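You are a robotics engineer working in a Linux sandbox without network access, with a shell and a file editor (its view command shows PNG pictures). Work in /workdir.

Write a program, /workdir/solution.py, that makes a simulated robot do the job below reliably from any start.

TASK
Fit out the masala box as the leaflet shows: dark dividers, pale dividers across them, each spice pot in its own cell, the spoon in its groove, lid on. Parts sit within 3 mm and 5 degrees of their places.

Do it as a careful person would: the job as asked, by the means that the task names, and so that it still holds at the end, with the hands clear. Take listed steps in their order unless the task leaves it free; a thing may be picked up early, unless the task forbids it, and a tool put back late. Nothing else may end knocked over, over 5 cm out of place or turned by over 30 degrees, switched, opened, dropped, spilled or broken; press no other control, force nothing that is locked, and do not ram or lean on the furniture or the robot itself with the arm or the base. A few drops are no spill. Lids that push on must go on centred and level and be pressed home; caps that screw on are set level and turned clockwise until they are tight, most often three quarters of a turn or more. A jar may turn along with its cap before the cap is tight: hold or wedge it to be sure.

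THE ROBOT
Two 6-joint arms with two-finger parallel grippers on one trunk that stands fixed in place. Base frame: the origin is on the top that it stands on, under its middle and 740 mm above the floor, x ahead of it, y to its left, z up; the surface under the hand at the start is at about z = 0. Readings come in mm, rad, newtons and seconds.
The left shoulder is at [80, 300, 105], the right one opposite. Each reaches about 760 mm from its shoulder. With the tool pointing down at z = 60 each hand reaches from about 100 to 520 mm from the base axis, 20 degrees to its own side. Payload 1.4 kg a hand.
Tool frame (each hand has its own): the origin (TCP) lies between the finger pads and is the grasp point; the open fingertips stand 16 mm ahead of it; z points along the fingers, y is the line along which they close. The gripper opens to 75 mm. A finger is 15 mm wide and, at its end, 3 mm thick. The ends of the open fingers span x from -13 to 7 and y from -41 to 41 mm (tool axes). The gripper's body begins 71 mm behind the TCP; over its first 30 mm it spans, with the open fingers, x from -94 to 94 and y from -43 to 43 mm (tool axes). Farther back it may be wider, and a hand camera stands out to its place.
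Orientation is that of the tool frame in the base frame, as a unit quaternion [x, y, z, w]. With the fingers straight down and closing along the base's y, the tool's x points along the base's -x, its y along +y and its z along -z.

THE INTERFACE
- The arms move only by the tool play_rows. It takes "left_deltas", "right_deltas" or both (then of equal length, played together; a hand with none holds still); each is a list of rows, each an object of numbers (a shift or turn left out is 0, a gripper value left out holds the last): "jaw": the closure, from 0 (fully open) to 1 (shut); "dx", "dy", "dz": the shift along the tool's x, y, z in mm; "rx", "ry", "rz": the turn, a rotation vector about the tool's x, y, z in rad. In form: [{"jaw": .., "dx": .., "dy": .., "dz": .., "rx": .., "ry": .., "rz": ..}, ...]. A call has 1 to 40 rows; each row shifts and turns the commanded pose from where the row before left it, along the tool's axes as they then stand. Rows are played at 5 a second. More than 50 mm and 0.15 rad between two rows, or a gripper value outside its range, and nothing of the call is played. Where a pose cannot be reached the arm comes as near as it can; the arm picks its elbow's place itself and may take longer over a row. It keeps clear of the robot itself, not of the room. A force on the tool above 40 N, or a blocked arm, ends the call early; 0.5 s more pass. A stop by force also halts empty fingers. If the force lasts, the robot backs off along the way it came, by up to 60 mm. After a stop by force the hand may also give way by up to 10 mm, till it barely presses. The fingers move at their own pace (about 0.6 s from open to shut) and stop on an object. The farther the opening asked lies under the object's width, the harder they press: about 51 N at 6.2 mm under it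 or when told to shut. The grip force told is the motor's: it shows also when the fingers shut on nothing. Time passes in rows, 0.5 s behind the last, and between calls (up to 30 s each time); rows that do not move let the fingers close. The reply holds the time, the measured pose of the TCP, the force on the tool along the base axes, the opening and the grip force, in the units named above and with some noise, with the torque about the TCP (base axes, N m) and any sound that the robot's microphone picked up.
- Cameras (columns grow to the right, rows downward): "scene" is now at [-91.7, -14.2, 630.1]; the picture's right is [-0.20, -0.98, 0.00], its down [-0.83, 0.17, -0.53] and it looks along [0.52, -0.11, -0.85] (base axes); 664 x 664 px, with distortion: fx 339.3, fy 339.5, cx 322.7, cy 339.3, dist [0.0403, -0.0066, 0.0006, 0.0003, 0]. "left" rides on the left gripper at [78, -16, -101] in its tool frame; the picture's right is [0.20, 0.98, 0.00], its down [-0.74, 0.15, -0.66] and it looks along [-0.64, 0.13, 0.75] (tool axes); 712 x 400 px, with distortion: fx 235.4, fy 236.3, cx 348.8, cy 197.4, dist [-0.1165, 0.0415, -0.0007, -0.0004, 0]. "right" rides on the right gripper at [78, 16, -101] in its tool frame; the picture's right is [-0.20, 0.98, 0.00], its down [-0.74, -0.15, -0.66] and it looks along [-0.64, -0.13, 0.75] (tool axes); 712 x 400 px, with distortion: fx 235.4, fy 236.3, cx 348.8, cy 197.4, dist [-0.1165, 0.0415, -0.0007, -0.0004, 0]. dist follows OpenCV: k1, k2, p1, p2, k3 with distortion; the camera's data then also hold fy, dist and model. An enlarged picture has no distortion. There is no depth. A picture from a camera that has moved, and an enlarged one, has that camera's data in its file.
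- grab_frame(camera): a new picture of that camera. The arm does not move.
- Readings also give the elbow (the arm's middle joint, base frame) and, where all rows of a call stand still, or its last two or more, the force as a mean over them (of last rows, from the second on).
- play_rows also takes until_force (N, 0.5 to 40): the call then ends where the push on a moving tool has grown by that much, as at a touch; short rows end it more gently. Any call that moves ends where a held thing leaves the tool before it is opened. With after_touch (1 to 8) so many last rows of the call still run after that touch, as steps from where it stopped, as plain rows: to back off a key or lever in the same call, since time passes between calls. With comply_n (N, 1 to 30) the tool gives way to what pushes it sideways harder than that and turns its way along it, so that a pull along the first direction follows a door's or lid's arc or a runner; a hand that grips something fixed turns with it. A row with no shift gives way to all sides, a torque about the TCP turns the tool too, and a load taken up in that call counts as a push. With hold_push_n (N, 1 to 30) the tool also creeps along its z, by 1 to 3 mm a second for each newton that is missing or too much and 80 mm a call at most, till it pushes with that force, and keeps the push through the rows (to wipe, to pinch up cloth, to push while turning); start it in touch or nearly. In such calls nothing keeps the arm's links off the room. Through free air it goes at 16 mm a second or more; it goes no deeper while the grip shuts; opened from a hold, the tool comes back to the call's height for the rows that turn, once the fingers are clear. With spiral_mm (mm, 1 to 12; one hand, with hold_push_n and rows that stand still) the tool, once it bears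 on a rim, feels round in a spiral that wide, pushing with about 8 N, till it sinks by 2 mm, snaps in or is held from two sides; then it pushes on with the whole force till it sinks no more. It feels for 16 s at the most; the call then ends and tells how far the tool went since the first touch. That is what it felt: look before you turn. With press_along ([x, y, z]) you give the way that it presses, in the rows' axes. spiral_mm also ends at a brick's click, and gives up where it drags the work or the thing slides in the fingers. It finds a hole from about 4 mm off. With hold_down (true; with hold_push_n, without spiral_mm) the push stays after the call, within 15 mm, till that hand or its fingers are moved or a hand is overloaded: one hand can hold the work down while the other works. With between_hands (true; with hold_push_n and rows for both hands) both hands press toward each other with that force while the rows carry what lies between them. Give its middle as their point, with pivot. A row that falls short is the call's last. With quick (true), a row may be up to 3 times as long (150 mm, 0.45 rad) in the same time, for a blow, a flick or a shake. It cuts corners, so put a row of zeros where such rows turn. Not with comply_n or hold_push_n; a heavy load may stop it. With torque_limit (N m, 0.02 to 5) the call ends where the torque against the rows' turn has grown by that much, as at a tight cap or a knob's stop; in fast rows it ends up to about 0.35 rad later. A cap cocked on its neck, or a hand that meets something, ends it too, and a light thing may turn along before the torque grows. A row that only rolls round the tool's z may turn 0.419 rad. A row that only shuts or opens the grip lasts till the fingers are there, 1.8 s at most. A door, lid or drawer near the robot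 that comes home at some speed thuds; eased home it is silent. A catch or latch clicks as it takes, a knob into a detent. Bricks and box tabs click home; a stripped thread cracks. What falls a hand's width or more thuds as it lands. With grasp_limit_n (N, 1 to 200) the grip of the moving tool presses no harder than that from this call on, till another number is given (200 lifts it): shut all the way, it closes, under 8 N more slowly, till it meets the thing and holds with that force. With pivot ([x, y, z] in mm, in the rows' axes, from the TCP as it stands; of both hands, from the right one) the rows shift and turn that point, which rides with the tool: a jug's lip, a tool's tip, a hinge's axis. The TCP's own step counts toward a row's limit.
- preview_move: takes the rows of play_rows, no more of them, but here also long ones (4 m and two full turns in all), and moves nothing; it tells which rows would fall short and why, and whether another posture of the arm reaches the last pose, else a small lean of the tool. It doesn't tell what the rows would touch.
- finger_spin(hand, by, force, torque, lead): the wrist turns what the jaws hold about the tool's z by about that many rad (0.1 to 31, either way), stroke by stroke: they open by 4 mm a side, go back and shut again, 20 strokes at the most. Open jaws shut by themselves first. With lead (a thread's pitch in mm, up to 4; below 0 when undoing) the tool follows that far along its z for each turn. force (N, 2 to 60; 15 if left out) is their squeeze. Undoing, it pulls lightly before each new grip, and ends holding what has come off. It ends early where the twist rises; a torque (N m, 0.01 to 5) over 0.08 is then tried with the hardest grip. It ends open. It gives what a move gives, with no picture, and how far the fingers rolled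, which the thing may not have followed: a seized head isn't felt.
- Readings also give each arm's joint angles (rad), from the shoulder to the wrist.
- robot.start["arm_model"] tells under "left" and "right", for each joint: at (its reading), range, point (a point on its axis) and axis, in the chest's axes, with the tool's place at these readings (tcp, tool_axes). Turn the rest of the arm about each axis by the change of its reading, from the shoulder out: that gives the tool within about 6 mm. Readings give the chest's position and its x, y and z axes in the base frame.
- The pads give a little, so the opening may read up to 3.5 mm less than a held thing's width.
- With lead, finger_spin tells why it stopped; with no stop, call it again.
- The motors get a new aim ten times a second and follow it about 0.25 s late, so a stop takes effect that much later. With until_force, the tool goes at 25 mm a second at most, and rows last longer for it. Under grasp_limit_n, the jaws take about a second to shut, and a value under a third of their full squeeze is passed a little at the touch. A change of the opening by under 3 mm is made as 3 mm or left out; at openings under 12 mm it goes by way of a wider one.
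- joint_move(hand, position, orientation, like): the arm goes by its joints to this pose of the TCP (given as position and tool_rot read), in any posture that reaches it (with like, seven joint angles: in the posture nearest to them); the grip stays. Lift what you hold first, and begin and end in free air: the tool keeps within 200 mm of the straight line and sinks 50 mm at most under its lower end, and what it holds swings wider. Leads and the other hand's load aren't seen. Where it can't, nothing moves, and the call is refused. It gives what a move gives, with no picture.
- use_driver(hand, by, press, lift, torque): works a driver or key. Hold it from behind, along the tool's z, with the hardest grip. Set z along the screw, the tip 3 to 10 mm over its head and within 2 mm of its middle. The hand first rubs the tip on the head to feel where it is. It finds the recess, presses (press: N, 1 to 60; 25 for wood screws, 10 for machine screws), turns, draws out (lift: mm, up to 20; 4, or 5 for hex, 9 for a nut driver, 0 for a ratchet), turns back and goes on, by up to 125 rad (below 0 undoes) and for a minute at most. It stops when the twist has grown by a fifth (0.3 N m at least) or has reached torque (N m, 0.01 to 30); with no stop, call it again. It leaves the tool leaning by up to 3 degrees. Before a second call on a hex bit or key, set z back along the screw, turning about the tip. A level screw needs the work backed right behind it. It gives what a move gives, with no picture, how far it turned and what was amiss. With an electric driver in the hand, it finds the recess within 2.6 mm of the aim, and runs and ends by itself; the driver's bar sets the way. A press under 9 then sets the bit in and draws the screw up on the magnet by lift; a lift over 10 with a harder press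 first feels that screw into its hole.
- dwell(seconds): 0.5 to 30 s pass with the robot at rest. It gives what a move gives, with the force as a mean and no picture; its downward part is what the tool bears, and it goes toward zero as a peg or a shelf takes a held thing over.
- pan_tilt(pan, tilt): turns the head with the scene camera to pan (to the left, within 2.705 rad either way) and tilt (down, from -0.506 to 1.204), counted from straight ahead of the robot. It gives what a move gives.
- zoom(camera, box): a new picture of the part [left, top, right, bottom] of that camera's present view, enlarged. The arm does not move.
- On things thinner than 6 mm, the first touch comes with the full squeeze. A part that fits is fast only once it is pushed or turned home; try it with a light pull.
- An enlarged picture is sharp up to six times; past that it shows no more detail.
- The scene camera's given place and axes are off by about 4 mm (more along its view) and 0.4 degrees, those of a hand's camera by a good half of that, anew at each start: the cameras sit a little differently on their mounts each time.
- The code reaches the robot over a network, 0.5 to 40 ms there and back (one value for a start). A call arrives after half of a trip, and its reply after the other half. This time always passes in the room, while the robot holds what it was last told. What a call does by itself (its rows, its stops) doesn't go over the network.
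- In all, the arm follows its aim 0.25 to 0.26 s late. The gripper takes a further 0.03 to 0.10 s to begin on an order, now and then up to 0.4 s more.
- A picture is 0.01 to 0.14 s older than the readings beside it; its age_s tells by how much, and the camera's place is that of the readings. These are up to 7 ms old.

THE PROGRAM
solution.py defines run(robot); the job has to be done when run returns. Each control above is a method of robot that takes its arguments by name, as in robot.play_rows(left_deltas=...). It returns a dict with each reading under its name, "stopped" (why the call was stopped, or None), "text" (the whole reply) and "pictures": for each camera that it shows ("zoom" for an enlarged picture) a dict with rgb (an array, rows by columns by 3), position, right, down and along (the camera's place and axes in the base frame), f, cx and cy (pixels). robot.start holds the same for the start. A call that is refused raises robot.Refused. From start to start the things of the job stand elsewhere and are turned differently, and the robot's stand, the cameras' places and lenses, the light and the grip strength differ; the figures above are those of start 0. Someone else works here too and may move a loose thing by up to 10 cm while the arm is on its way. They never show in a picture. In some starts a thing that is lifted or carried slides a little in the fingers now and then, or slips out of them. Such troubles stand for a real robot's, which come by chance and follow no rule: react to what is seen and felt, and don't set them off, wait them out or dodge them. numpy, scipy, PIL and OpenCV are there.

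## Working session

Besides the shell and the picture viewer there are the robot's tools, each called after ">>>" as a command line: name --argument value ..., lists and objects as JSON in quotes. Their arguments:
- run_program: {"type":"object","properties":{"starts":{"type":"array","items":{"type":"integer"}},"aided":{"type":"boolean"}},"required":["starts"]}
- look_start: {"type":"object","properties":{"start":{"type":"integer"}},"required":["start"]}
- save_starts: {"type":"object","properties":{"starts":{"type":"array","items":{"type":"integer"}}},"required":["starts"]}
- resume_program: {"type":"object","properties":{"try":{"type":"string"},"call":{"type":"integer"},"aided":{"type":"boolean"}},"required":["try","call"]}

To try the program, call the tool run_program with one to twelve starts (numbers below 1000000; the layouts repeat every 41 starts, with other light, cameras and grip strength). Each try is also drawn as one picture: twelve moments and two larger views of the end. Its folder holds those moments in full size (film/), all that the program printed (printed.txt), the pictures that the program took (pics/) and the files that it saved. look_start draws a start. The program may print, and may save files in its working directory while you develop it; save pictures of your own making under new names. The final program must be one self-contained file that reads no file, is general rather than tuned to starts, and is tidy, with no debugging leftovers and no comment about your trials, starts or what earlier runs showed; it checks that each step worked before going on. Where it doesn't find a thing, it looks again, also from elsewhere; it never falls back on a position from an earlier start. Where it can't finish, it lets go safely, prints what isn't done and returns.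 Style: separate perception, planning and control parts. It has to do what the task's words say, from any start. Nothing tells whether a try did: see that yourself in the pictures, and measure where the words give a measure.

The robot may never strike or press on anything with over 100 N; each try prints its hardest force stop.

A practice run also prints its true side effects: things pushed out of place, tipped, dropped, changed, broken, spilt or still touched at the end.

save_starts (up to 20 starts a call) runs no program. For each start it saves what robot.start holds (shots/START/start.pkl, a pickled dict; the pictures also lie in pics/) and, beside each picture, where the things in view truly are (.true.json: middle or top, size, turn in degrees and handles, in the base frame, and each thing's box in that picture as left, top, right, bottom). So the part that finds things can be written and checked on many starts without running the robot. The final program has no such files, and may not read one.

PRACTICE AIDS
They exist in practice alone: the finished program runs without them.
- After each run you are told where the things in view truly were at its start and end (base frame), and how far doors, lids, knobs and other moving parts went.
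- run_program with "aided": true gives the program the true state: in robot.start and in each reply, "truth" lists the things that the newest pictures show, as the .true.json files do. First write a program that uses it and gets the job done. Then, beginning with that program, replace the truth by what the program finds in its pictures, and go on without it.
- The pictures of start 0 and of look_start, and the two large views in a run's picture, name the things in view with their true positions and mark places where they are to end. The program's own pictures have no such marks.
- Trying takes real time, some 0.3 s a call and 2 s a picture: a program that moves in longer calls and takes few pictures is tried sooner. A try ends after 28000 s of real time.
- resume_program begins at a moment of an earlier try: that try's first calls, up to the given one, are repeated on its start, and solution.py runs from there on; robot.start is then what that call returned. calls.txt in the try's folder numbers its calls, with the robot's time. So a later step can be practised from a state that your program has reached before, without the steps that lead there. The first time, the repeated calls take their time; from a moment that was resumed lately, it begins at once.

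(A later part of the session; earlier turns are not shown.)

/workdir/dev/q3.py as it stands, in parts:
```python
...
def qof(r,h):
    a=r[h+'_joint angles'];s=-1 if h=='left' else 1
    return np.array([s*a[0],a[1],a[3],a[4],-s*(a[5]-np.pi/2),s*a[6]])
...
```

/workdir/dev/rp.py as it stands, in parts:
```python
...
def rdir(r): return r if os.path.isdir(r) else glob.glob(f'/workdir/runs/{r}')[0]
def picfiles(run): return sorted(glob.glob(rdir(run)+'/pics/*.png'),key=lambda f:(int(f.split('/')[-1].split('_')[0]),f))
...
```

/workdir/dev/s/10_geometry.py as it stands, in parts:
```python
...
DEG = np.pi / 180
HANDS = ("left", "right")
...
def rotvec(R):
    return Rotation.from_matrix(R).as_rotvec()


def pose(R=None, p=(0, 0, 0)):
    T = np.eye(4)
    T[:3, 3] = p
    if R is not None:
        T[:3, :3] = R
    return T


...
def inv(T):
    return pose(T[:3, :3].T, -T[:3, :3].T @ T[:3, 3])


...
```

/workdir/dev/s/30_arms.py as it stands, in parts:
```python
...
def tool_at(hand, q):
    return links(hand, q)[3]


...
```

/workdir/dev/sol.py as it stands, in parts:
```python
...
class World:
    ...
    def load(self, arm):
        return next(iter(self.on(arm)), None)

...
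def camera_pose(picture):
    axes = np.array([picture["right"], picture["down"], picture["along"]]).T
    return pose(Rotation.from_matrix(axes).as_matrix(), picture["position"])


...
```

```bash
cd /workdir/dev; cat s/80_job.py hook.py mk.py build.sh; cat q5.py
```

```text
# ======================================================================================
# The job
# ======================================================================================

class Job:
    # Sideways offsets for one try after another at putting a thing in, in units of its play.
    NUDGES = ((0, 0), (0, 0), (0.9, 0), (-0.9, 0), (0, 0.9), (0, -0.9))

    def __init__(self, robot):
        self.world = World()
        self.arms = {hand: Arm(hand, robot.start) for hand in HANDS}
        self.eyes = Eyes(robot, self.arms, self.world)
        self.planner = Planner(self.world, self.arms)
        self.hands = Hands(robot, self.arms, self.planner)

    # ---- getting to know the table ----

    def prepare(self):
        for arm in self.arms.values():
            self.eyes.calibrate_mount(arm)
        self.eyes.survey(view=self.eyes.first_view)
        self.find(self.world.things)

    def park(self):
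        for arm in sorted(self.arms.values(), key=lambda arm: arm.pose[2, 3]):
            if self.world.load(arm):
                self.hands.travel(arm, self.planner.aside(arm))
            elif not arm.parked:
                self.hands.travel(arm, arm.park)

    def lookouts(self):
        """Brings one camera after another to look at the table; yields its arm, or None for the scene camera."""
        self.park()
        for pan in (0, 0.4, -0.4):
            self.eyes.turn_head(pan)
            yield None
        if not any(self.world.load(arm) for arm in self.arms.values()):
            for arm in self.arms.values():
                for swing, far in ((0, 560), (50, 520), (100, 330), (0, 330), (-50, 520), (-100, 330)):
                    point = BASES[arm.hand] + rz(swing * DEG)[:, 0] * far
                    for q in itertools.islice(self.planner.viewpoints(arm, point), 1):
                        self.hands.travel(arm, q, FULL_OPENING)
                        yield arm

    def find(self, things):
        if all(thing.known for thing in things):
            return
        for camera in self.lookouts():
            self.eyes.survey(camera)
            if all(thing.known for thing in things):
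                return
        raise Trouble("nowhere to be seen: " + ", ".join(thing.name for thing in things if not thing.known))

    def calibrate(self, arm):
        if not arm.calibrated:
            done = 0
            for q in self.planner.viewpoints(arm, self.world.box.pose[:3, 3]):
                self.hands.travel(arm, q)
                done += self.eyes.calibrate_arm(arm)
                if done == 3:
                    break
            arm.calibrated = True

    def sight(self, arm, stand, view=None, slack=0.0):
        """Where the hand's camera sees a thing that stands on the table."""
        seen = self.eyes.locate(arm, view or self.eyes.look(arm, stand), stand, slack)
        if seen is None:
            stand.put(None, None)
            raise Trouble(f"the {stand.name} is not where it was")
        return seen

    # ---- taking ----

    def take(self, thing, transfer):
        arm, how = transfer.arm, HANDLING[thing.kind]
        stand, place = (thing, np.eye(4)) if thing.base is None else (thing.base, thing.place)
        self.hands.travel_to(arm, raised(thing.pose @ transfer.grip, PICK_HOVER), how.approach)
        at = self.sight(arm, stand) @ place
        self.hands.go(arm, raised(at @ transfer.grip, how.depth + 10))
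        at = self.sight(arm, stand) @ place
        self.hands.settle(arm, raised(at @ transfer.grip, how.depth + 10), 1.5, 6, 1.5)
        self.hands.go(arm, at @ transfer.grip, 10)
        if arm.pose[2, 3] - (at @ transfer.grip)[2, 3] > 8:
            raise Trouble(f"the fingers do not get down to the {thing.name}")
        self.hands.settle(arm, at @ transfer.grip, 1.5, 1.8, 1.5, 3)
        self.hands.jaws(arm, 0)
        if abs(arm.opening - how.width + 1) > 3:
            raise Trouble(f"the fingers missed the {thing.name}")
        if thing.kind != "pot":
            at = self.sight(arm, stand, self.eyes.picture(arm), 1.0) @ place
        thing.gripped = centred(thing, inv(arm.pose) @ at)
        thing.put(arm, thing.gripped)
        stand.doubt += 1
        self.hands.go(arm, raised(arm.pose, PICK_HOVER), 12)
        self.check_grip(arm)

    def check_grip(self, arm):
        thing = self.world.load(arm)
        if thing and arm.opening < 0.45 * HANDLING[thing.kind].width:
            thing.put(None, None)
            raise Trouble(f"the {thing.name} slipped out of the fingers")

    # ---- setting down ----

    def measure(self, thing, transfer, slack=0.0):
        """Finds how the thing sits in the hand; returns its place as the hand's camera sees that."""
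        arm = transfer.arm
        self.check_grip(arm)
        view = self.eyes.picture(arm)
        self.eyes.in_hand(view, arm, thing)
        return self.sight(arm, transfer.base, view, slack) @ transfer.target

    def line_up(self, thing, transfer, offset, play, tries=3):
        """Holds the thing at about this offset from its place; returns that place as the hand sees it."""
        for attempt in range(tries + 1):
            goal = self.measure(thing, transfer)
            beside, over = misfit(thing, thing.pose, goal @ offset)
            level = lean_of(inv(goal) @ thing.pose) < (2 if thing.kind in ("pot", "spoon") else 0.9) * DEG
            log(f'   line {v6(inv(goal) @ thing.pose)} beside {beside:.1f}')
            if attempt == tries or beside < play and level and -4 < over < 5:
                return goal
            spare = np.clip(over, -2, 3) if attempt else 0
            self.hands.go(transfer.arm, goal @ offset @ shift(z=spare) @ inv(thing.place))

    def sink(self, thing, transfer, goal, height, limit):
        """Lowers the thing to this height over the goal, wiggling it if it stays above the limit.

        Returns its place as the hand then sees it, or None if it did not come down.
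        """
        arm = transfer.arm
        home = self.hands.aim_for(arm, goal @ shift(z=(inv(goal) @ thing.pose)[2, 3]) @ inv(thing.place))
        down = raised(home, height - (inv(goal) @ thing.pose)[2, 3])
        self.hands.play(arm, straight(home, down, 3.0) + [down])
        for wiggles in (1, 2, 0):
            goal = self.measure(thing, transfer, 1.0)
            over = misfit(thing, thing.pose, goal)[1]
            log(f'   sink to {height}: over {over:.1f} limit {limit} off {v6(inv(goal) @ thing.pose)} F {arm.force}')
            if over < limit or not wiggles:
                return goal if over < limit else None
            back = goal @ inv(grounded(inv(goal) @ thing.pose)) @ inv(goal)
            turn = 0 if thing.kind == "pot" else 0.4 * DEG * wiggles
            self.hands.wiggle(arm, raised(back @ arm.aim, -1.5), thing.place, 0.8 + 0.5 * wiggles, turn)

    def centre(self, thing, transfer, goal):
        """Slides a thing that has room in its place to the middle of it."""
        for _ in range(3):
            off = grounded(inv(goal) @ thing.pose)
            log(f'   centre {v6(inv(goal) @ thing.pose)}')
            if np.hypot(*off[:2, 3]) < 1.3:
                return
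            aim = raised(pose(None, -goal[:3, :3] @ off[:3, 3]) @ transfer.arm.aim, 0.7)
            self.hands.play(transfer.arm, [aim, aim])
            goal = self.measure(thing, transfer)

    def insert(self, thing, transfer):
        arm, how = transfer.arm, HANDLING[thing.kind]
        if how.hover > how.entry + 12:
            goal = self.line_up(thing, transfer, shift(z=how.hover + 8), 4, 2)
            self.hands.go(arm, goal @ shift(z=how.entry + 6) @ inv(thing.place), 8)
        for nudge in self.NUDGES:
            aside = shift(*np.multiply(nudge, how.play))
            goal = self.line_up(thing, transfer, aside @ shift(z=how.entry + 6), how.play)
            above = arm.aim
            goal = self.sink(thing, transfer, goal @ aside, how.entry - 7, how.entry - 2)
            if goal is not None:
                goal = self.sink(thing, transfer, goal, -3, how.seated)
            if goal is not None:
                if thing.kind in ("pot", "spoon"):
                    self.centre(thing, transfer, goal)
                return
            self.hands.play(arm, straight(arm.aim, above, 6) + [above])
        raise Trouble(f"the {thing.name} does not go in")

    def set_down(self, thing, transfer):
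        arm, how = transfer.arm, HANDLING[thing.kind]
        self.hands.travel_to(arm, raised(transfer.goal @ inv(thing.place), how.hover + 10))
        if transfer.base is None:
            self.hands.go(arm, raised(transfer.goal @ inv(thing.place), 12))
            self.hands.go(arm, raised(transfer.goal @ inv(thing.place), -3), 4)
        else:
            self.insert(thing, transfer)
        self.hands.jaws(arm, how.release)
        thing.put(transfer.base, transfer.target, 3.0)
        self.hands.go(arm, raised(arm.pose, PICK_HOVER), 12)
        if transfer.base is not None:
            self.inspect(arm, [thing])

    def inspect(self, arm, things):
        """Measures how these things lie in the box."""
        view = self.eyes.picture(arm)
        box = self.sight(arm, self.world.box, view, 1.0)
        for thing in things:
            seen = self.eyes.in_box(view, thing, box @ thing.place)
            if seen is None:
                thing.put(None, None)
                raise Trouble(f"the {thing.name} does not show in its place")
            log(f'   inspect {thing.name} {v6(inv(box @ thing.place) @ seen)}')
            thing.put(self.world.box, inv(box) @ seen)

    def back_off(self):
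        for arm in self.arms.values():
            load = self.world.load(arm)
            if load and arm.opening < 0.45 * HANDLING[load.kind].width:
                load.put(None, None)
            if arm.pose[2, 3] < 100:
                if not self.world.load(arm) and arm.opening < 12:
                    self.hands.jaws(arm, 22)
                self.hands.play(arm, straight(arm.aim, raised(arm.aim, 100 - arm.pose[2, 3]), 12))

    def bring(self, thing, target):
        box, transfer, troubles = self.world.box, None, 0
        while not in_place(thing, box, target):
            try:
                self.find([box, thing])
                if not isinstance(thing.base, Arm):
                    transfer = self.planner.next_transfer(thing, box, target)
                    self.calibrate(transfer.arm)
                    self.take(thing, transfer)
                self.set_down(thing, transfer)
                troubles += 0.5
            except Trouble:
                troubles += 1
                self.back_off()
                if troubles > 2:
                    raise
            if troubles > 3:
                raise Trouble(f"the {thing.name} does not stay in its place")

    def steps(self):
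        world = self.world
        for kind, slots in SLOTS.items():
            yield from self.planner.pairing([divider for divider in world.dividers if divider.kind == kind], slots)
        for colour, cell in CELLS.items():
            yield world.pots[colour], cell
        yield world.spoon, GROOVE
        yield world.lid, LID_ON


def run(robot):
    job = Job(robot)
    job.prepare()
    for thing, target in job.steps():
        checkpoint(job, thing.name)
        job.bring(thing, target)
    job.park()


# ---------------------------------- development harness ----------------------------------
import pickle, io, base64, time, traceback, sys, zlib
np.set_printoptions(precision=1, suppress=True, linewidth=200)
_LOG = []; _N = [0]; _JOB = [None]; _FITN = [0]; _SAVEFITS = [True]; _TRUTH = [None]
def log(*a):
    s = ' '.join(str(x) for x in a); _LOG.append(s)
def say(*a):
    log(*a); print(*a)
def v6(T):
    return np.r_[T[:3, 3], rotvec(T[:3, :3]) / DEG]
def xyz(T): return np.r_[T[:3, 3], yaw_of(T) / DEG, lean_of(T) / DEG]
_REC = []; _FITS = []; _PICN = [2]
_LAST = {}
def _watch(tr):
    for t in tr:
        if 'divider' in t['name'] and 'rack' not in t['name']: continue
        o = _LAST.get(t['name']); _LAST[t['name']] = t
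        held = _JOB[0] is not None and any(isinstance(x.base, Arm) and x.name.split()[0 if x.kind == 'pot' else -1] in t['name'].split() for x in _JOB[0].world.things)
        if o and not held and (np.linalg.norm(np.subtract(o['centre'], t['centre'])) > 9 or abs(o['tilt'] - t['tilt']) > 8): log(f"   TRUTH {t['name']} {o['centre']} -> {t['centre']} yaw {o['yaw']}->{t['yaw']} tilt {t['tilt']}")
class Proxy:
    def __init__(s, r): s._r = r; s.start = r.start; s.Refused = r.Refused
    def __getattr__(s, name):
        f = getattr(s._r, name)
        def call(**k):
            _N[0] += 1
            try: r = f(**k)
            except s._r.Refused as e:
                log(f'#{_N[0]} {name} REFUSED {e}'); raise
            if r.get('truth'): _watch(r['truth']); _TRUTH[0] = r['truth']
            o = f"#{_N[0]} t={r.get('clock', 0):.1f} {name} "
            if name == 'play_rows':
                h = 'left' if 'left_deltas' in k else 'right'; rows = k[h + '_deltas']
                o += f"{h[0]} n={len(rows)} jaw={[round(x['jaw'],2) for x in rows if 'jaw' in x]} {dict((a,b) for a,b in k.items() if 'deltas' not in a) or ''} p={np.array(r[h+'_position'])} F={np.array(r[h+'_ft_force'])} op={r[h+'_opening']} g={r[h+'_grasp_force']}"
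            elif name in ('zoom', 'grab_frame'): o += str(list(k.values()))
            if r.get('stopped'): o += ' STOPPED ' + str(r['stopped'])
            t = r.get('text', '')
            extra = [l for l in t.split('\n') if l and not any(l.startswith(p) for p in ('left_', 'right_', 'clock', 'chest', 'head pan', 'left joints allow', 'right joints allow'))]
            if name not in ('zoom', 'grab_frame') and extra: o += ' TXT ' + ' | '.join(extra)[:400]
            log(o)
            for p in r.get('pictures', {}).values(): _PICN[0] += 1; p['idx'] = _PICN[0]
            _REC.append((_N[0], name, k, {a: b for a, b in r.items() if a not in ('pictures', 'arm_model')}))
            return r
        return call
_fit_init = Fit.__init__
_NAMES = {id(v): k for k, v in list(globals().items()) if isinstance(v, Shape)}
def _fit(s, views, parts, guess, cov, others=(), starts=120):
    _fit_init(s, views, parts, guess, cov, others, starts); _FITN[0] += 1
    nm = _NAMES.get(id(parts[0][0]), 'fing') + (f'+{len(parts)-1}' if len(parts) > 1 else '')
    log(f'   fit{_FITN[0]} {nm} sc={s.score:.2f} n={s.count} moved={v6(inv(guess) @ s.pose)} at={xyz(s.pose)}')
    if len(parts) == 1 and _JOB[0] is not None:
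        t = [t for t in _JOB[0].world.things if t.shape is parts[0][0] and isinstance(t.base, Arm)]
        b = truth('wooden masala box')
        if t and b and _JOB[0].world.box.known:
            c = apply(s.pose, (0, 0, parts[0][0].bounds[:, 2].mean())); key = t[0].name.split()[0] if t[0].kind != 'lid' else 'lid'
            tt = min(truth(key) or [None], key=lambda x: x and np.linalg.norm(np.subtract(x['centre'], c)))
            if tt: _LOG[-1] += f" err(rel box)={c - _JOB[0].world.box.pose[:3, 3] - (np.subtract(tt['centre'], b[0]['centre']) + (0, 0, 17))} tilt {tt['tilt']}"
    _FITS.append(dict(n=_FITN[0], call=_N[0], name=nm, views=[(v.idx, v.camera.copy(), cv2.imencode('.png', v.covered)[1].tobytes(), v.tc) for v in views],
        parts=[(_NAMES.get(id(a)), T) for a, T in parts], others=[(_NAMES.get(id(a)), T) for a, T in s.others], guess=guess, cov=cov, starts=starts, pose=s.pose, score=s.score, count=s.count, truth=_TRUTH[0]))
_vinit = View.__init__
def _vi(s, picture, camera, tc=None): _vinit(s, picture, camera, tc); s.idx = picture.get('idx', 2); s.tc = tc
View.__init__ = _vi
Fit.__init__ = _fit
def _trace(cls, name):
    f = getattr(cls, name)
    def g(s, *a, **k):
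        log(f'>> {name} ' + ' '.join(getattr(x, 'name', getattr(x, 'hand', '')) if not isinstance(x, Transfer) else f'[{x.arm.hand} tilt {np.degrees(np.arcsin(-x.grip[2,0])):.0f} cost {x.cost:.1f}]' for x in a))
        return f(s, *a, **k)
    setattr(cls, name, g)
for _n, _f in list(vars(Job).items()):
    if callable(_f) and not _n.startswith('_') and _n not in ('measure', 'steps', 'sight', 'check_grip', 'sink', 'find', 'line_up', 'lookouts', 'centre'): _trace(Job, _n)
_jinit = Job.__init__
def _ji(s, r): _JOB[0] = s; _jinit(s, r)
Job.__init__ = _ji
_tinit = Trouble.__init__
def _tr(s, *a): log('!! TROUBLE', *a); _tinit(s, *a)
Trouble.__init__ = _tr
_SH = {k: v for k, v in list(globals().items()) if isinstance(v, Shape)}
class _P(pickle.Pickler):
    def persistent_id(s, o):
        if isinstance(o, Proxy): return 'robot'
        if isinstance(o, Shape): return _NAMES.get(id(o))
        if isinstance(o, (View, Fit)): return 'none'
        if isinstance(o, type) and o.__module__ == Job.__module__: return 'cls:' + o.__name__
class _U(pickle.Unpickler):
    def persistent_load(s, i):
        if i == 'robot': return s.robot
        if i == 'none': return None
        return globals()[i[4:]] if i.startswith('cls:') else _SH[i]
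def checkpoint(job, tag=''):
    b = io.BytesIO(); _P(b).dump(job); open(f'state_{_N[0]}.bin', 'wb').write(b.getvalue()); log(f'== checkpoint call {_N[0]} {tag}')
def restore(robot, text, n):
    u = _U(io.BytesIO(zlib.decompress(base64.b64decode(text)))); u.robot = robot; _N[0] = n; _JOB[0] = u.load(); return _JOB[0]
def truth(name):
    return [t for t in (_TRUTH[0] or []) if name in t['name']]
_run = run
def run(robot):
    t0 = time.time(); r = Proxy(robot)
    try: globals().get('experiment', _run)(r)
    except BaseException: log(traceback.format_exc()); print(traceback.format_exc().split("\n")[-2][:100])
    for t in _TRUTH[0] or []: log('END', t['name'], t['centre'], t['yaw'], t['tilt'])
    open('log.txt', 'w').write('\n'.join(_LOG) + '\n'); pickle.dump(_REC, open('rec.pkl', 'wb')); pickle.dump(_FITS, open('fits.pkl', 'wb'))
    pickle.dump({a: b for a, b in robot.start.items() if a != 'pictures'}, open('start.pkl', 'wb'))
    print(f'calls {_N[0]} real {time.time() - t0:.0f}s')
_HELD = {}
def _held(tr):
    J = _JOB[0]
    if J is None: return
    for x in J.world.things:
        if isinstance(x.base, Arm):
            key = x.name.split()[0] if x.kind != 'lid' else 'lid'
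            c = apply(x.pose, (0, 0, x.shape.bounds[:, 2].mean()))
            tt = min([t for t in tr if key in t['name'].split() and 'rest' not in t['name']] or [None], key=lambda t: t and np.linalg.norm(np.subtract(t['centre'], c)))
            if tt:
                p = apply(inv(x.base.pose), tt['centre']); o = _HELD.get(x); _HELD[x] = p
                if o is not None and np.linalg.norm(p - o) > 3: log(f"   HELD {x.name} moved {p - o} tilt {tt['tilt']} z {tt['centre'][2]}")
        else: _HELD.pop(x, None)
_take0 = Hands._take
def _take1(s, reply):
    r = _take0(s, reply)
    if reply.get('truth'): _held(reply['truth'])
    return r
Hands._take = _take1
# usage: mk.py [experiment.py] [run_dir call]   -> writes /workdir/solution.py (development build)
import sys,glob,base64,zlib
src=''.join(open(f).read() for f in sorted(glob.glob('/workdir/dev/s/*.py')))
open('/workdir/dev/sol.py','w').write(src)
out=src+open('/workdir/dev/hook.py').read()
if len(sys.argv)>1: out+='\n'+open(sys.argv[1]).read()
if len(sys.argv)>3:
    b=open(f'/workdir/runs/{sys.argv[2]}/state_{sys.argv[3]}.bin','rb').read()
    out+=f"\nSTATE={base64.b64encode(zlib.compress(b)).decode()!r},{sys.argv[3]}\n"
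compile(out,'s','exec');open('/workdir/solution.py','w').write(out)
#!/bin/sh
cd /workdir/dev; cat s/*.py > sol.py
# replay logged sightings through the joint filter
from rp import *
from q3 import qof
import sol
def sightings(run):
    F=fits(run);rec={n:(nm,k,r) for n,nm,k,r in pickle.load(open(rdir(run)+'/rec.pkl','rb'))};pics=picfiles(run)
    st=pickle.load(open(rdir(run)+'/start.pkl','rb'));moves=sorted(n for n in rec if 'left_joint angles' in rec[n][2]);out=[];mounts={}
    for n,f in F.items():
        nm,k,r=rec.get(f['call'],(None,{},None));h=k.get('camera')
        m=[x for x in moves if x<=f['call']];r=rec[m[-1]][2] if m else st
        if f['name']=='fing':
            R=pose(Rotation.from_quat(st[h+'_tool_rot']).as_matrix(),st[h+'_position']);mounts[h]=inv(f['pose'])@f['views'][0][1];continue
        if f['score']<0.5 or not f['truth'] or h is None: continue
        key={'BOX':'masala box','POT':'pot','RAC':'divider','LID':'lid'}.get(f['name'][:3])
        if not key or h=='scene' and f['score']<0.58: continue
        if key in('pot','lid') and h!='scene' and (abs(f['pose'][2,3])>4 or r[h+'_opening']<65 and key=='pot' or r[h+'_opening']<40): continue
        T=[t for t in f['truth'] if key in t['name'] and (key!='masala box' or 'lid' not in t['name'])]
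        if not T: continue
        t=min(T,key=lambda t:np.hypot(*(np.array(t['centre'][:2])-f['pose'][:2,3])))
        if key=='divider': t=dict(name='rack',centre=None)
        elif np.hypot(*(np.array(t['centre'][:2])-f['pose'][:2,3]))>30 or (key=='pot' and t['centre'][2]!=21): continue
        if out and out[-1]['call']==f['call'] and out[-1]['name']==t['name']:
            if out[-1]['score']>f['score']: continue
            out.pop()
        given=camera_pose(json.load(open(pics[f['views'][0][0]][:-3]+'json')))
        out.append(dict(call=f['call'],n=n,cam=h,name=t['name'],truth=t['centre'],r=r,X=inv(f['views'][0][1])@f['pose'],given=given,score=f['score'],old=f['pose'][:3,3]-f['guess'][:3,3],oldpos=f['pose'][:3,3],group=len(f['parts'])>1 and f['parts'][1][0]=='LID'))
    cache=rdir(run)+'/noise.pkl';N=pickle.load(open(cache,'rb')) if os.path.exists(cache) else {}
    for o in out:
        if o['n'] not in N: N[o['n']]=refit(run,o['n'],guess=F[o['n']]['pose'],cov=spread(1,0.3) if 'pot' not in o['name'] else spread(1,(.3,.3,.01)),starts=6).noise
        o['noise']=N[o['n']]
    pickle.dump(N,open(cache,'wb'))
    return st,mounts,out
def filt(st,mounts,out,hp=spread(1.2,0.2),sp=spread(0.7,0.06),rng=0.3,nud=0.4):
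    E=Estimate();arms={h:Arm(h,st,E) for h in HANDS};sc=E.add(np.r_[3,3,5,.3*DEG,.3*DEG,.3*DEG]);things={};R=[];lastq={}
    for o in out:
        if o['cam']=='scene': cam=lambda:o['given']@twist(E.values[sc]);unk=sc;play=sp
        else: a=arms[o['cam']];a.read(o['r']);cam=lambda:a.pose@mounts[o['cam']];unk=a.model.unknowns;play=hp
        kind='pot' if 'pot' in o['name'] else 'x';seen=cam()@o['X'];t=things.get(o['name'])
        new=t is None or apart(t.pose,seen)>45 or kind!='pot' and abs(yaw_of(inv(t.pose)@seen))>0.5
        if new:
            t=things[o['name']]=Thing(E,o['name'],kind,POT if kind=='pot' else BOX);t.stand(grounded(seen),30)
        X=o['X']
        if kind=='pot': X=X@flat(0,0,-yaw_of(inv(t.pose)@seen))
        T=inv(X)@o['X'];A=adjoint(T);noise=A@o['noise']@A.T
        C=adjoint(inv(X));ray=np.r_[inv(X)[:3,3],0,0,0]*rng/(2*np.linalg.norm(t.shape.bounds[1,:2]))
        noise=noise+C@play@C.T+np.outer(ray,ray)+spread(0,(0.5,0.5,30) if kind=='pot' else 0.05)
        where=lambda:inv(cam())@t.pose;u=unk+t.unknowns
        if o['cam']!='scene':
            q=a.q;far=np.abs(q-lastq.get(o['cam'],9)).max()>0.2;lastq[o['cam']]=q
            if far and not new and not o['group']: R.append((o['name'][:6],o['cam'][0],o['call'],seen[:3,3]-t.pose[:3,3],np.sqrt(np.diag(E.doubt(where,u)))[:3],o['old']))
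            if 'box' in o['name'] and 'lid' not in o['name']: t.nudged(nud)
        if E.surprise(where,u,X,noise)>25: t.nudged(20)
        E.learn(where,u,X,noise)
    return R
if __name__=='__main__':
    from multiprocessing import Pool
    runs=[f'016_start{s}' for s in (1,2,3,6,7,8,9,10,11,13,14,15)]
    D=Pool(6).map(sightings,runs);pickle.dump(D,open('sight.pkl','wb'))
    for run,d in zip(runs,D):
        R=filt(*d);e=np.array([r[3] for r in R]);o=np.array([r[5] for r in R]);w=max(R,key=lambda r:np.abs(r[3]).max())
        print(run[4:],len(R),'new rms',np.sqrt((e**2).mean(0)),'max',np.abs(e).max(0),'old rms',np.sqrt((o**2).mean(0)),'max',np.abs(o).max(0),'worst',w[:5])
```

```bash
cd /workdir/dev; cat q8.py; cat rp.py; cat sm.py; cat s_016/30_arms.py | sed -n '75,175p'; nproc; free -g | head -2; du -sh ../runs; df -h /workdir | tail -1
```

```text
from q5 import *
D=pickle.load(open('sight.pkl','rb'))
runs=[f'016_start{s}' for s in (1,2,3,6,7,8,9,10,11,13,14,15)]
for run,(st,m,out) in zip(runs,D):
    pics=picfiles(run);E=[]
    R=lambda r,h:pose(Rotation.from_quat(r[h+'_tool_rot']).as_matrix(),r[h+'_position'])
    m0={h:inv(R(st,h))@camera_pose(loadpic(pics[i])) for i,h in enumerate(HANDS)}
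    for o in out:
        if o['cam']!='scene': E.append(np.r_[o['given'][:3,3]-(R(o['r'],o['cam'])@m0[o['cam']])[:3,3],o['call']])
    E=np.array(E);n=np.linalg.norm(E[:,:3],axis=1);print(run,np.percentile(n,[50,90,99,100]),E[n.argmax()],{h:v6(inv(m0[h])@m[h]) for h in m})
# offline helpers: pictures of a run, replay, refit
import pickle,glob,json,sys,os
sys.path.insert(0,'/workdir/dev')
import sol
from sol import *
np.set_printoptions(precision=1,suppress=True,linewidth=190)
def rdir(r): return r if os.path.isdir(r) else glob.glob(f'/workdir/runs/{r}')[0]
def picfiles(run): return sorted(glob.glob(rdir(run)+'/pics/*.png'),key=lambda f:(int(f.split('/')[-1].split('_')[0]),f))
def loadpic(f):
    p=json.load(open(f[:-3]+'json'));p['rgb']=cv2.imread(f)[:,:,::-1].copy();return p
class Replay:
    class Refused(Exception): pass
    def __init__(s,run,start=None):
        s.rec=pickle.load(open(rdir(run)+'/rec.pkl','rb'));s.files=picfiles(run);s.k=0;s.p=3
        s.start=pickle.load(open(start or rdir(run)+'/start.pkl','rb'))
        s.start['pictures']={c:loadpic(f) for c,f in zip(('left','right','scene'),s.files)}
    def __getattr__(s,name):
        def call(**k):
            n,nm,kk,r=s.rec[s.k];s.k+=1
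            assert nm==name,(n,nm,name)
            r=dict(r)
            if name in('zoom','grab_frame'):
                r['pictures']={'zoom' if name=='zoom' else k['camera']:loadpic(s.files[s.p])};s.p+=1
            return r
        return call
_F={}
def fits(run):
    if run not in _F: _F[run]={f['n']:f for f in pickle.load(open(rdir(run)+'/fits.pkl','rb'))}
    return _F[run]
def views_of(run,f):
    o=[]
    for idx,cam,cov,tc in f['views']:
        v=View(loadpic(picfiles(run)[idx]),cam,tc);v.covered=cv2.imdecode(np.frombuffer(cov,np.uint8),0);o.append(v)
    return o
def solids(L,sub={}): return [(sub.get(n) or getattr(sol,n),T) for n,T in L]
def refit(run,n,sub={},**k):
    f=fits(run)[n];a=dict(views=views_of(run,f),parts=solids(f['parts'],sub),guess=f['guess'],cov=f['cov'],others=solids(f['others'],sub),starts=f['starts']);a.update(k)
    return Fit(**a)
def stored(run,n):
    f=fits(run)[n];o=Fit.__new__(Fit);o.views=views_of(run,f);o.parts=solids(f['parts']);o.others=solids(f['others']);o.pose=f['pose'];o.random=np.random.default_rng(0);o.score=f['score'];return o
def gam(im,g=0.6): return (255*(im/255.)**g).astype(np.uint8)
def draw(fit,k=0,sc=1,crop=None,label=''):
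    v=fit.views[k];im=gam(np.clip(np.exp(v.logs)-8,0,255));im[v.covered>0]=im[v.covered>0]*0.7
    im=cv2.resize(im,None,fx=sc,fy=sc,interpolation=cv2.INTER_CUBIC);P=(fit._edges(v,2500)[1]+.5)*sc-.5
    for p in P: cv2.circle(im,tuple((p*16).astype(int)),8,(0,255,0),-1,cv2.LINE_AA,4)
    if crop and len(P):
        c=np.clip((P.min(0)+P.max(0))/2-np.array(crop)/2,0,np.maximum(np.array(im.shape[1::-1])-crop,0)).astype(int);im=im[c[1]:c[1]+crop[1],c[0]:c[0]+crop[0]].copy()
    cv2.putText(im,f'{label} {fit.score:.2f}',(5,18),0,0.55,(255,255,255),2)
    return im
def tile(ims,n,out='/workdir/dev/a.png',size=1):
    H=max(i.shape[0] for i in ims);W=max(i.shape[1] for i in ims);o=np.zeros((H*((len(ims)+n-1)//n),W*n,3),np.uint8)
    for k,i in enumerate(ims): o[k//n*H:k//n*H+i.shape[0],k%n*W:k%n*W+i.shape[1]]=i
    cv2.imwrite(out,cv2.resize(o,None,fx=size,fy=size,interpolation=cv2.INTER_AREA)[:,:,::-1])
def v6(T): return np.r_[T[:3,3],rotvec(T[:3,:3])/DEG]
def xyz(T): return np.r_[T[:3,3],yaw_of(T)/DEG,lean_of(T)/DEG]
if __name__=='__main__':   # rp.py run ncols size n n n  -> overlays in a.png
    run=sys.argv[1];tile([draw(stored(run,int(n)),label=n+fits(run)[int(n)]['name']) for n in sys.argv[4:]],int(sys.argv[2]),size=float(sys.argv[3]))
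# compact summary of runs
import sys,re,glob
for pat in sys.argv[1:]:
  for d in sorted(glob.glob(f'/workdir/runs/{pat}*')):
    try: L=open(d+'/log.txt').read().split('\n')
    except Exception: print(d,'no log');continue
    o=d.split('/')[-1]+': '
    for l in L:
        if l.startswith('== check'): w=l.split();o+=f' |{w[4] if len(w)>4 else ""}@{w[3]} '
        elif l.startswith('>> take'): m=re.search(r'\[(\w)\w+ tilt (\S+)',l);o+=m[1]+m[2]+' '
        elif l.startswith('   line'): o+='.'
        elif l.startswith('   sink'): m=re.search(r'over (\S+) limit (\S+)',l);o+='v' if float(m[1])<float(m[2]) else 'x'
        elif l.startswith('   centre'): o+='c'
        elif l.startswith('   TRUTH'): o+='<'+l[9:]+'>'
        elif l.startswith('   SLID'): o+='S'
        elif l.startswith('   HELD'): o+='<H'+l.split('moved')[1]+'>'
        elif l.startswith('!!'): o+='{'+l[11:]+'}'
        elif 'STOPPED' in l: o+='{STOP '+l.split('STOPPED')[1][:60]+'}'
        elif ' TXT ' in l: o+='{'+l.split(' TXT ')[1][:70]+'}'
    print(o)
    body = np.c_[grid((-78, -37, 4), (-30, 0, 30), (-82, -108)), np.full(18, 19.0)]
    return np.vstack([body, [(82, 17 * side, -105, 23), (50, 10 * side, -120, 18), (20, 0, -128, 18),
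                             (-44, 0, -130, 42), (*WRIST_IN_TOOL, 46)]])


def arm_balls(hand, q):
    """Balls that cover the links, from the upper arm to the wrist."""
    shoulder, elbow, wrist, _ = links(hand, q)
    knee = elbow + rz(q[0]) @ ry(q[1] + q[2] - np.pi / 2) @ (60, 0, 60)
    upper = [(*(shoulder + (elbow - shoulder) * t), r) for t, r in ((0.3, 40), (0.55, 42), (0.8, 55), (1, 58))]
    lower = [(*(knee + (wrist - knee) * t), r) for t, r in ((0, 52), (0.33, 42), (0.66, 42), (1, 48))]
    return np.array(upper + lower)


class ArmModel:
    """What one arm's readings leave out, learnt from what its camera sees.

    The unknowns are an offset of each joint, the give of shoulder, elbow and wrist under the
    arm's weight, and a shift of the base against the scene camera's view.
    """

    PLAY = spread(0.6, 0.12)

    def __init__(self, hand):
        self.hand = hand
        self.values = np.zeros(12)
        self.cov = np.diag(np.r_[np.array([1.5, 1.5, 1.5, 2.5, 2.5, 2.5, 0.7, 0.7, 0.4]) * DEG, 7, 7, 3] ** 2)

    def _offsets(self, q, values):
        shoulder, elbow, wrist, tool = links(self.hand, q)
        weight, outward = apply(tool, (-30, 0, -110)), rz(q[0])[:, 0]
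        levers = np.array([(weight - joint) @ outward for joint in (shoulder, elbow, wrist)]) / (300, 300, 100)
        return values[:6] + np.r_[0, values[6:9] * levers, 0, 0]

    def _true(self, q, values):
        return shift(*values[9:]) @ tool_at(self.hand, q + self._offsets(q, values))

    def true(self, q):
        """Where the tool truly is when the joints read q."""
        return self._true(q, self.values)

    def joints(self, tool):
        """What the joints read when the tool truly is at this pose, or None."""
        q = joints_for(self.hand, shift(*-self.values[9:]) @ tool)
        return q if q is None else q - self._offsets(q - self._offsets(q, self.values), self.values)

    def _slopes(self, q):
        here = self.true(q)
        return np.array([change(here, self._true(q, self.values + step)) for step in 1e-3 * np.eye(12)]).T / 1e-3

    def doubt(self, q):
        """The covariance of the tool's true pose, in the tool's axes."""
        slopes = self._slopes(q)
        return slopes @ self.cov @ slopes.T + self.PLAY

    def learn(self, q, known, seen, noise):
        """Takes in that a thing whose pose is known, to the given covariance, appeared at the pose seen."""
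        carry = adjoint(inv(known) @ self.true(q))
        H = carry @ self._slopes(q)
        S = H @ self.cov @ H.T + noise + carry @ self.PLAY @ carry.T
        miss = -change(known, seen)
        surprise = miss @ np.linalg.solve(S, miss)
        if surprise < 60:
            gain = self.cov @ H.T @ np.linalg.inv(S)
            self.values += gain @ miss
            self.cov -= gain @ H @ self.cov
        return surprise < 60


class Arm:
    """One arm as it was last read, what it was last told, and its camera."""

    def __init__(self, hand, start):
        self.hand, self.model = hand, ArmModel(hand)
        self.read(start)
        picture = start["pictures"][hand]
        self.lens, self.mount = Lens(picture), inv(self.reading) @ camera_pose(picture)
        self.aim, self.aim_sure = self.reading, False
        self.park = np.r_[self.q[0], -30 * DEG, 74 * DEG, 46 * DEG, 0, 0]
        self.calibrated = False

    def read(self, reply):
        self.reading = pose(Rotation.from_quat(reply[f"{self.hand}_tool_rot"]).as_matrix(),
                            reply[f"{self.hand}_position"])
        angles, side = reply[f"{self.hand}_joint angles"], -1 if self.hand == "left" else 1
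        self.q = np.array([side * angles[0], angles[1], angles[3], angles[4],
                           -side * (angles[5] - np.pi / 2), side * angles[6]])
        self.opening = reply[f"{self.hand}_opening"]
        self.force = np.array(reply[f"{self.hand}_ft_force"], float)

    @property
    def pose(self):
        """Where the tool truly is, as far as that is known."""
        return self.model.true(self.q) @ inv(tool_at(self.hand, self.q)) @ self.reading

    @property
    def parked(self):
        return np.abs(self.q - self.park).max() < 0.1

    def reading_at(self, tool):
        """What the tool's pose reads when it truly is at this pose."""
2
               total        used        free      shared  buff/cache   available
Mem:               3           0           3           0           0           3
2.7G	../runs
/dev/vda        252G  4.4G   77G   6% /
```

```bash
cd /workdir/dev; cat > q9.py <<'EOF'
from rp import *
np.set_printoptions(precision=2,suppress=True,linewidth=190)
for run in sys.argv[1:]:
    pics=picfiles(run);rec=pickle.load(open(rdir(run)+'/rec.pkl','rb'));st=pickle.load(open(rdir(run)+'/start.pkl','rb'))
    R=lambda r,h:pose(Rotation.from_quat(r[h+'_tool_rot']).as_matrix(),r[h+'_position'])
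    J=lambda f:json.load(open(f[:-3]+'json'))
    m0={h:inv(R(st,h))@camera_pose(J(pics[i])) for i,h in enumerate(HANDS)}
    p=3;last=st;prev=st;k=0
    for n,nm,kw,r in rec:
        if nm in('zoom','grab_frame'):
            j=J(pics[p]);p+=1;h=kw['camera']
            if k==0: print(r.keys(),j.keys(),r['text']);k=1
            if h!='scene' and 60<n<140:
                c=camera_pose(j)
                T=c@inv(m0[h]);Rl=R(last,h)
                print(n,nm,h,'d',T[:3,3]-Rl[:3,3],rotvec(T[:3,:3]@Rl[:3,:3].T)/DEG,'lastmove',Rl[:3,3]-R(prev,h)[:3,3],j.get('age_s'))
        elif 'left_position' in r: prev=last;last=r
EOF
python3 q9.py 016_start3
```

```text
dict_keys(['stopped', 'text', 'taken', 'truth']) dict_keys(['position', 'right', 'down', 'along', 'f', 'cx', 'cy', 'fy', 'dist', 'model', 'age_s']) taken
61 zoom left d [-2.19  0.35 -0.  ] [-0.04  0.11 -0.02] lastmove [ 0.7  0.9 -0.5] 0.04
63 grab_frame left d [-2.24  0.23  0.36] [-0.01  0.08  0.09] lastmove [  1.    0.7 -12.9] 0.026
64 zoom left d [-2.13  0.23  0.47] [-0.01  0.08  0.09] lastmove [  1.    0.7 -12.9] 0.023
66 grab_frame left d [-2.09  0.29  0.36] [-0.05  0.13  0.03] lastmove [  0.3  -0.6 -21.9] 0.055
67 zoom left d [-2.09  0.29  0.36] [-0.05  0.13  0.03] lastmove [  0.3  -0.6 -21.9] 0.041
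70 grab_frame left d [-2.25  0.43  0.52] [-0.02  0.11 -0.03] lastmove [ 1.3 -0.9 52.9] 0.036
73 grab_frame right d [ 0.1   0.29 -0.15] [-0.12  0.02  0.09] lastmove [   2.3  148.1 -307.7] 0.031
75 grab_frame right d [-0.21  0.77  0.09] [0.03 0.03 0.02] lastmove [ 60.3  -5.5 -48.5] 0.036
77 grab_frame right d [0.02 0.06 0.16] [-0.03 -0.01 -0.04] lastmove [-34.   51.2   0.3] 0.033
79 grab_frame right d [-0.06 -0.01  0.34] [-0.04  0.09  0.09] lastmove [ 70.  205.  -70.1] 0.026
81 grab_frame right d [0.1  0.24 0.24] [-0.09  0.03  0.01] lastmove [ -4.2   6.3 -16.4] 0.035
85 grab_frame right d [-0.11  0.31  0.53] [-0.05  0.12 -0.08] lastmove [-0.6  0.2  0. ] 0.024
88 grab_frame right d [-0.22  1.48  0.41] [-0.12 -0.01  0.03] lastmove [  49.  -221.3   -4.9] 0.041
89 zoom right d [-0.14  1.39  0.44] [-0.1  -0.02  0.04] lastmove [  49.  -221.3   -4.9] 0.048
91 grab_frame right d [-0.14  1.18  0.57] [-0.01 -0.03 -0.02] lastmove [  0.8   0.2 -17.8] 0.034
92 zoom right d [-0.15  1.18  0.57] [-0.01 -0.03 -0.02] lastmove [  0.8   0.2 -17.8] 0.04
94 grab_frame right d [-0.33  1.39  0.35] [-0.02 -0.   -0.04] lastmove [  0.1  -0.6 -13. ] 0.037
95 zoom right d [-0.33  1.39  0.35] [-0.02 -0.   -0.04] lastmove [  0.1  -0.6 -13. ] 0.024
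97 grab_frame right d [-0.35  1.24  0.39] [-0.05  0.   -0.03] lastmove [  0.1   0.6 -22.4] 0.032
98 zoom right d [-0.35  1.24  0.39] [-0.05  0.   -0.03] lastmove [  0.1   0.6 -22.4] 0.029
101 grab_frame right d [-0.27  1.29  0.48] [-0.08 -0.    0.  ] lastmove [-0.1  0.  40.7] 0.04
104 grab_frame left d [-0.28 -0.04  0.74] [-0.17  0.06 -0.04] lastmove [  95.3 -218.5 -422.1] 0.052
106 grab_frame left d [-0.48  0.19  0.24] [-0.08  0.01  0.04] lastmove [ -1.8  -4.8 -19.8] 0.054
109 grab_frame left d [-0.3  -0.15  0.04] [-0.    0.04  0.04] lastmove [0.2 0.2 0.1] 0.035
112 grab_frame left d [-0.41  0.04  0.56] [-0.08 -0.04 -0.02] lastmove [  11.8 -144.8   11.9] 0.029
113 zoom left d [-0.41  0.02  0.56] [-0.08 -0.04 -0.02] lastmove [  11.8 -144.8   11.9] 0.026
115 grab_frame left d [-0.41  0.28  0.36] [-0.05  0.02  0.08] lastmove [ -2.2  -2.8 -20.6] 0.035
116 zoom left d [-0.41  0.28  0.35] [-0.05  0.03  0.08] lastmove [ -2.2  -2.8 -20.6] 0.055
118 grab_frame left d [-0.64 -0.02  0.04] [-0.08 -0.02 -0.03] lastmove [0.  0.6 6. ] 0.04
119 zoom left d [-0.65 -0.   -0.08] [-0.07 -0.   -0.04] lastmove [0.  0.6 6. ] 0.037
121 grab_frame left d [-0.35 -0.21  0.16] [-0.11  0.08 -0.01] lastmove [ 0.3 -0.6 -9. ] 0.036
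122 zoom left d [-0.35 -0.11  0.16] [-0.11  0.08 -0.01] lastmove [ 0.3 -0.6 -9. ] 0.043
124 grab_frame left d [-0.35  0.18  0.22] [-0.08  0.03 -0.04] lastmove [  0.7  -0.2 -23. ] 0.055
125 zoom left d [-0.35  0.18  0.22] [-0.08  0.03 -0.04] lastmove [  0.7  -0.2 -23. ] 0.041
128 grab_frame left d [-0.35  0.07  0.47] [-0.03 -0.01 -0.  ] lastmove [ 1.3 -0.6 52.6] 0.043
131 grab_frame right d [ 0.35 -0.16  0.5 ] [ 0.04  0.1  -0.01] lastmove [  93.3  344.7 -421.7] 0.038
133 grab_frame right d [-0.33  0.02  0.22] [-0.05  0.08 -0.01] lastmove [  1.2   2.6 -20.4] 0.05
138 grab_frame right d [ 0.03 -0.2   0.3 ] [-0.05 -0.02 -0.03] lastmove [ 0.3  0.3 -0.5] 0.027
```

```bash
cd /workdir/dev; cat > q9.py <<'EOF'
from rp import *
from q3 import qof
np.set_printoptions(precision=2,suppress=True,linewidth=190)
for run in sys.argv[1:]:
    pics=picfiles(run);rec=pickle.load(open(rdir(run)+'/rec.pkl','rb'));st=pickle.load(open(rdir(run)+'/start.pkl','rb'))
    R=lambda r,h:pose(Rotation.from_quat(r[h+'_tool_rot']).as_matrix(),r[h+'_position'])
    J=lambda f:json.load(open(f[:-3]+'json'))
    p=3;last=st;D={h:[] for h in HANDS}
    for n,nm,kw,r in rec:
        if nm in('zoom','grab_frame'):
            j=J(pics[p]);p+=1;h=kw['camera']
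            if h!='scene' and nm!='zoom': D[h].append((R(last,h),camera_pose(j),tool_at(h,qof(last,h))))
        elif 'left_position' in r: last=r
    for h in HANDS:
      if len(D[h])<5: continue
      for nm,i,j in (('cam~read',0,1),('cam~fk',2,1),('read~fk',2,0)):
        A=np.vstack([np.c_[d[i][:3,:3],np.eye(3)] for d in D[h]]);y=np.concatenate([d[j][:3,3]-d[i][:3,3] for d in D[h]])
        x=np.linalg.lstsq(A,y,rcond=None)[0];e=(y-A@x).reshape(-1,3)
        x0=np.linalg.lstsq(A[:,:3],y,rcond=None)[0];e0=(y-A[:,:3]@x0).reshape(-1,3)
        print(run,h,nm,'mount',x[:3],'bias',x[3:],'res',e.std(0),'nobias res',np.sqrt((e0**2).mean(0)))
EOF
grep -n "def qof" -A4 q3.py; python3 q9.py 016_start3 016_start1 016_start8
```

```text
3:def qof(r,h):
4-    a=r[h+'_joint angles'];s=-1 if h=='left' else 1
5-    return np.array([s*a[0],a[1],a[3],a[4],-s*(a[5]-np.pi/2),s*a[6]])
6-def dataset(run):
7-    F=fits(run);rec={n:(nm,k,r) for n,nm,k,r in pickle.load(open(rdir(run)+'/rec.pkl','rb'))};D={'left':[],'right':[]}
016_start3 left cam~read mount [  78.08  -16.21 -100.74] bias [-1.07  1.04 -0.11] res [0.16 0.19 0.17] nobias res [0.57 0.65 0.26]
016_start3 left cam~fk mount [  77.94  -16.14 -101.  ] bias [-1.11  0.96 -0.38] res [0.21 0.18 0.27] nobias res [0.58 0.65 0.32]
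016_start3 left read~fk mount [-0.24  0.07 -0.41] bias [-0.06 -0.1  -0.44] res [0.27 0.26 0.32] nobias res [0.26 0.27 0.33]
016_start3 right cam~read mount [  78.25   16.22 -100.31] bias [-0.68  0.44  0.55] res [0.17 0.18 0.18] nobias res [0.28 0.38 0.19]
016_start3 right cam~fk mount [  78.29   16.21 -100.4 ] bias [-0.6   0.45  0.51] res [0.21 0.2  0.25] nobias res [0.3  0.37 0.26]
016_start3 right read~fk mount [ 0.1   0.01 -0.01] bias [0.1  0.03 0.03] res [0.23 0.26 0.29] nobias res [0.23 0.27 0.29]
016_start1 left cam~read mount [  78.11  -16.22 -100.78] bias [-1.22 -0.5  -0.17] res [0.19 0.19 0.18] nobias res [0.6  0.64 0.18]
016_start1 left cam~fk mount [  78.06  -16.21 -100.68] bias [-1.26 -0.44 -0.11] res [0.23 0.23 0.26] nobias res [0.61 0.67 0.26]
016_start1 left read~fk mount [-0.14 -0.02 -0.07] bias [-0.04  0.12 -0.12] res [0.22 0.25 0.3 ] nobias res [0.23 0.26 0.3 ]
016_start1 right cam~read mount [  78.21   16.16 -100.2 ] bias [-0.6  -0.43  0.64] res [0.14 0.14 0.17] nobias res [0.48 0.41 0.17]
016_start1 right cam~fk mount [  78.15   16.22 -100.67] bias [-0.57 -0.4   0.19] res [0.25 0.17 0.22] nobias res [0.49 0.44 0.23]
016_start1 right read~fk mount [-0.07  0.06 -0.64] bias [ 0.04  0.03 -0.63] res [0.25 0.2  0.25] nobias res [0.26 0.21 0.25]
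016_start8 left cam~read mount [  78.26  -16.22 -100.51] bias [-1.1   0.41  0.13] res [0.19 0.21 0.21] nobias res [0.5  0.51 0.24]
016_start8 left cam~fk mount [  78.14  -16.18 -100.62] bias [-1.16  0.39 -0.  ] res [0.25 0.26 0.3 ] nobias res [0.54 0.56 0.32]
016_start8 left read~fk mount [-0.16  0.04 -0.15] bias [-0.09 -0.02 -0.18] res [0.28 0.31 0.36] nobias res [0.29 0.32 0.36]
016_start8 right cam~read mount [  78.15   16.3  -100.66] bias [-0.57  0.09  0.13] res [0.19 0.19 0.17] nobias res [0.25 0.28 0.18]
016_start8 right cam~fk mount [  78.2    16.22 -100.55] bias [-0.62  0.13  0.29] res [0.21 0.25 0.22] nobias res [0.28 0.32 0.23]
016_start8 right read~fk mount [ 0.05 -0.04  0.08] bias [-0.05  0.04  0.12] res [0.22 0.31 0.28] nobias res [0.22 0.31 0.28]
```

```bash
cd /workdir/dev; cat > q10.py <<'EOF'
from q5 import *
np.set_printoptions(precision=2,suppress=True,linewidth=190)
D=pickle.load(open('sight.pkl','rb'))
runs=[f'016_start{s}' for s in (1,2,3,6,7,8,9,10,11,13,14,15)]
for run,(st,m,out) in zip(runs,D):
    pics=picfiles(run)
    R=lambda r,h:pose(Rotation.from_quat(r[h+'_tool_rot']).as_matrix(),r[h+'_position'])
    m0={h:inv(R(st,h))@camera_pose(json.load(open(pics[i][:-3]+'json'))) for i,h in enumerate(HANDS)}
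    print(run[4:],*[f"{m[h][:3,3]} giv {m0[h][:3,3]} rot {rotvec(m0[h][:3,:3].T@m[h][:3,:3])/DEG}" for h in HANDS])
EOF
python3 q10.py
```

```text
start1 [ 76.72 -15.15 -98.64] giv [  79.03  -16.81 -100.64] rot [-0.34 -0.12 -0.09] [  79.26   15.69 -102.25] giv [  78.71   15.6  -100.73] rot [-0.07 -0.11  0.21]
start2 [  77.04  -15.12 -100.83] giv [  77.03  -17.31 -100.53] rot [-0.52 -0.01  0.02] [ 79.11  14.28 -96.79] giv [  77.37   15.82 -100.85] rot [-0.24  0.14  0.13]
start3 [ 78.68 -14.37 -98.17] giv [  78.95  -15.35 -100.69] rot [-0.22 -0.02  0.03] [  82.95   14.16 -105.73] giv [  78.95   16.6  -100.9 ] rot [-0.08 -0.05  0.3 ]
start6 [ 76.23 -13.85 -99.21] giv [  78.22  -17.71 -100.5 ] rot [-0.46 -0.07 -0.01] [ 79.35  14.87 -97.17] giv [  78.     15.42 -100.97] rot [-0.28 -0.14  0.13]
start7 [  79.28  -14.33 -101.95] giv [  79.51  -17.71 -100.39] rot [-0.26  0.12  0.11] [  79.94   12.98 -102.44] giv [  78.97   15.41 -100.63] rot [-0.16 -0.06  0.15]
start8 [  83.78  -14.41 -105.5 ] giv [  79.12  -15.71 -101.07] rot [-0.11  0.02 -0.09] [  80.71   15.61 -103.57] giv [  78.76   16.41 -100.84] rot [-0.24  0.11  0.28]
start9 [ 76.96 -14.07 -99.78] giv [  79.54  -15.71 -100.78] rot [-0.05  0.02  0.28] [  76.57   17.82 -102.7 ] giv [  79.03   16.4  -101.01] rot [-0.25  0.16  0.29]
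start10 [  80.99  -15.29 -101.23] giv [  76.78  -15.3  -100.97] rot [-0.23 -0.11 -0.17] [  78.34   15.99 -102.84] giv [  77.65   16.81 -100.92] rot [-0.22  0.05 -0.12]
start11 [ 74.51 -16.4  -96.8 ] giv [  79.23  -17.81 -100.43] rot [-0.07  0.02  0.17] [ 80.68  16.57 -99.44] giv [  78.59   15.26 -101.15] rot [-0.16  0.09  0.24]
start13 [  81.23  -14.45 -102.73] giv [  79.46  -16.75 -100.53] rot [-0.18  0.11  0.15] [ 78.98  18.77 -99.09] giv [  78.88   15.86 -100.74] rot [-0.2   0.13  0.15]
start14 [  81.72  -17.01 -104.12] giv [  78.42  -17.41 -100.6 ] rot [-0.29 -0.02 -0.06] [  77.48   14.57 -103.02] giv [  78.86   15.72 -100.2 ] rot [-0.27  0.08  0.09]
start15 [ 75.25 -14.67 -97.12] giv [  76.81  -16.43 -100.38] rot [-0.04 -0.   -0.06] [ 76.31  17.93 -96.71] giv [  77.76   16.32 -100.89] rot [-0.24 -0.03  0.12]
```

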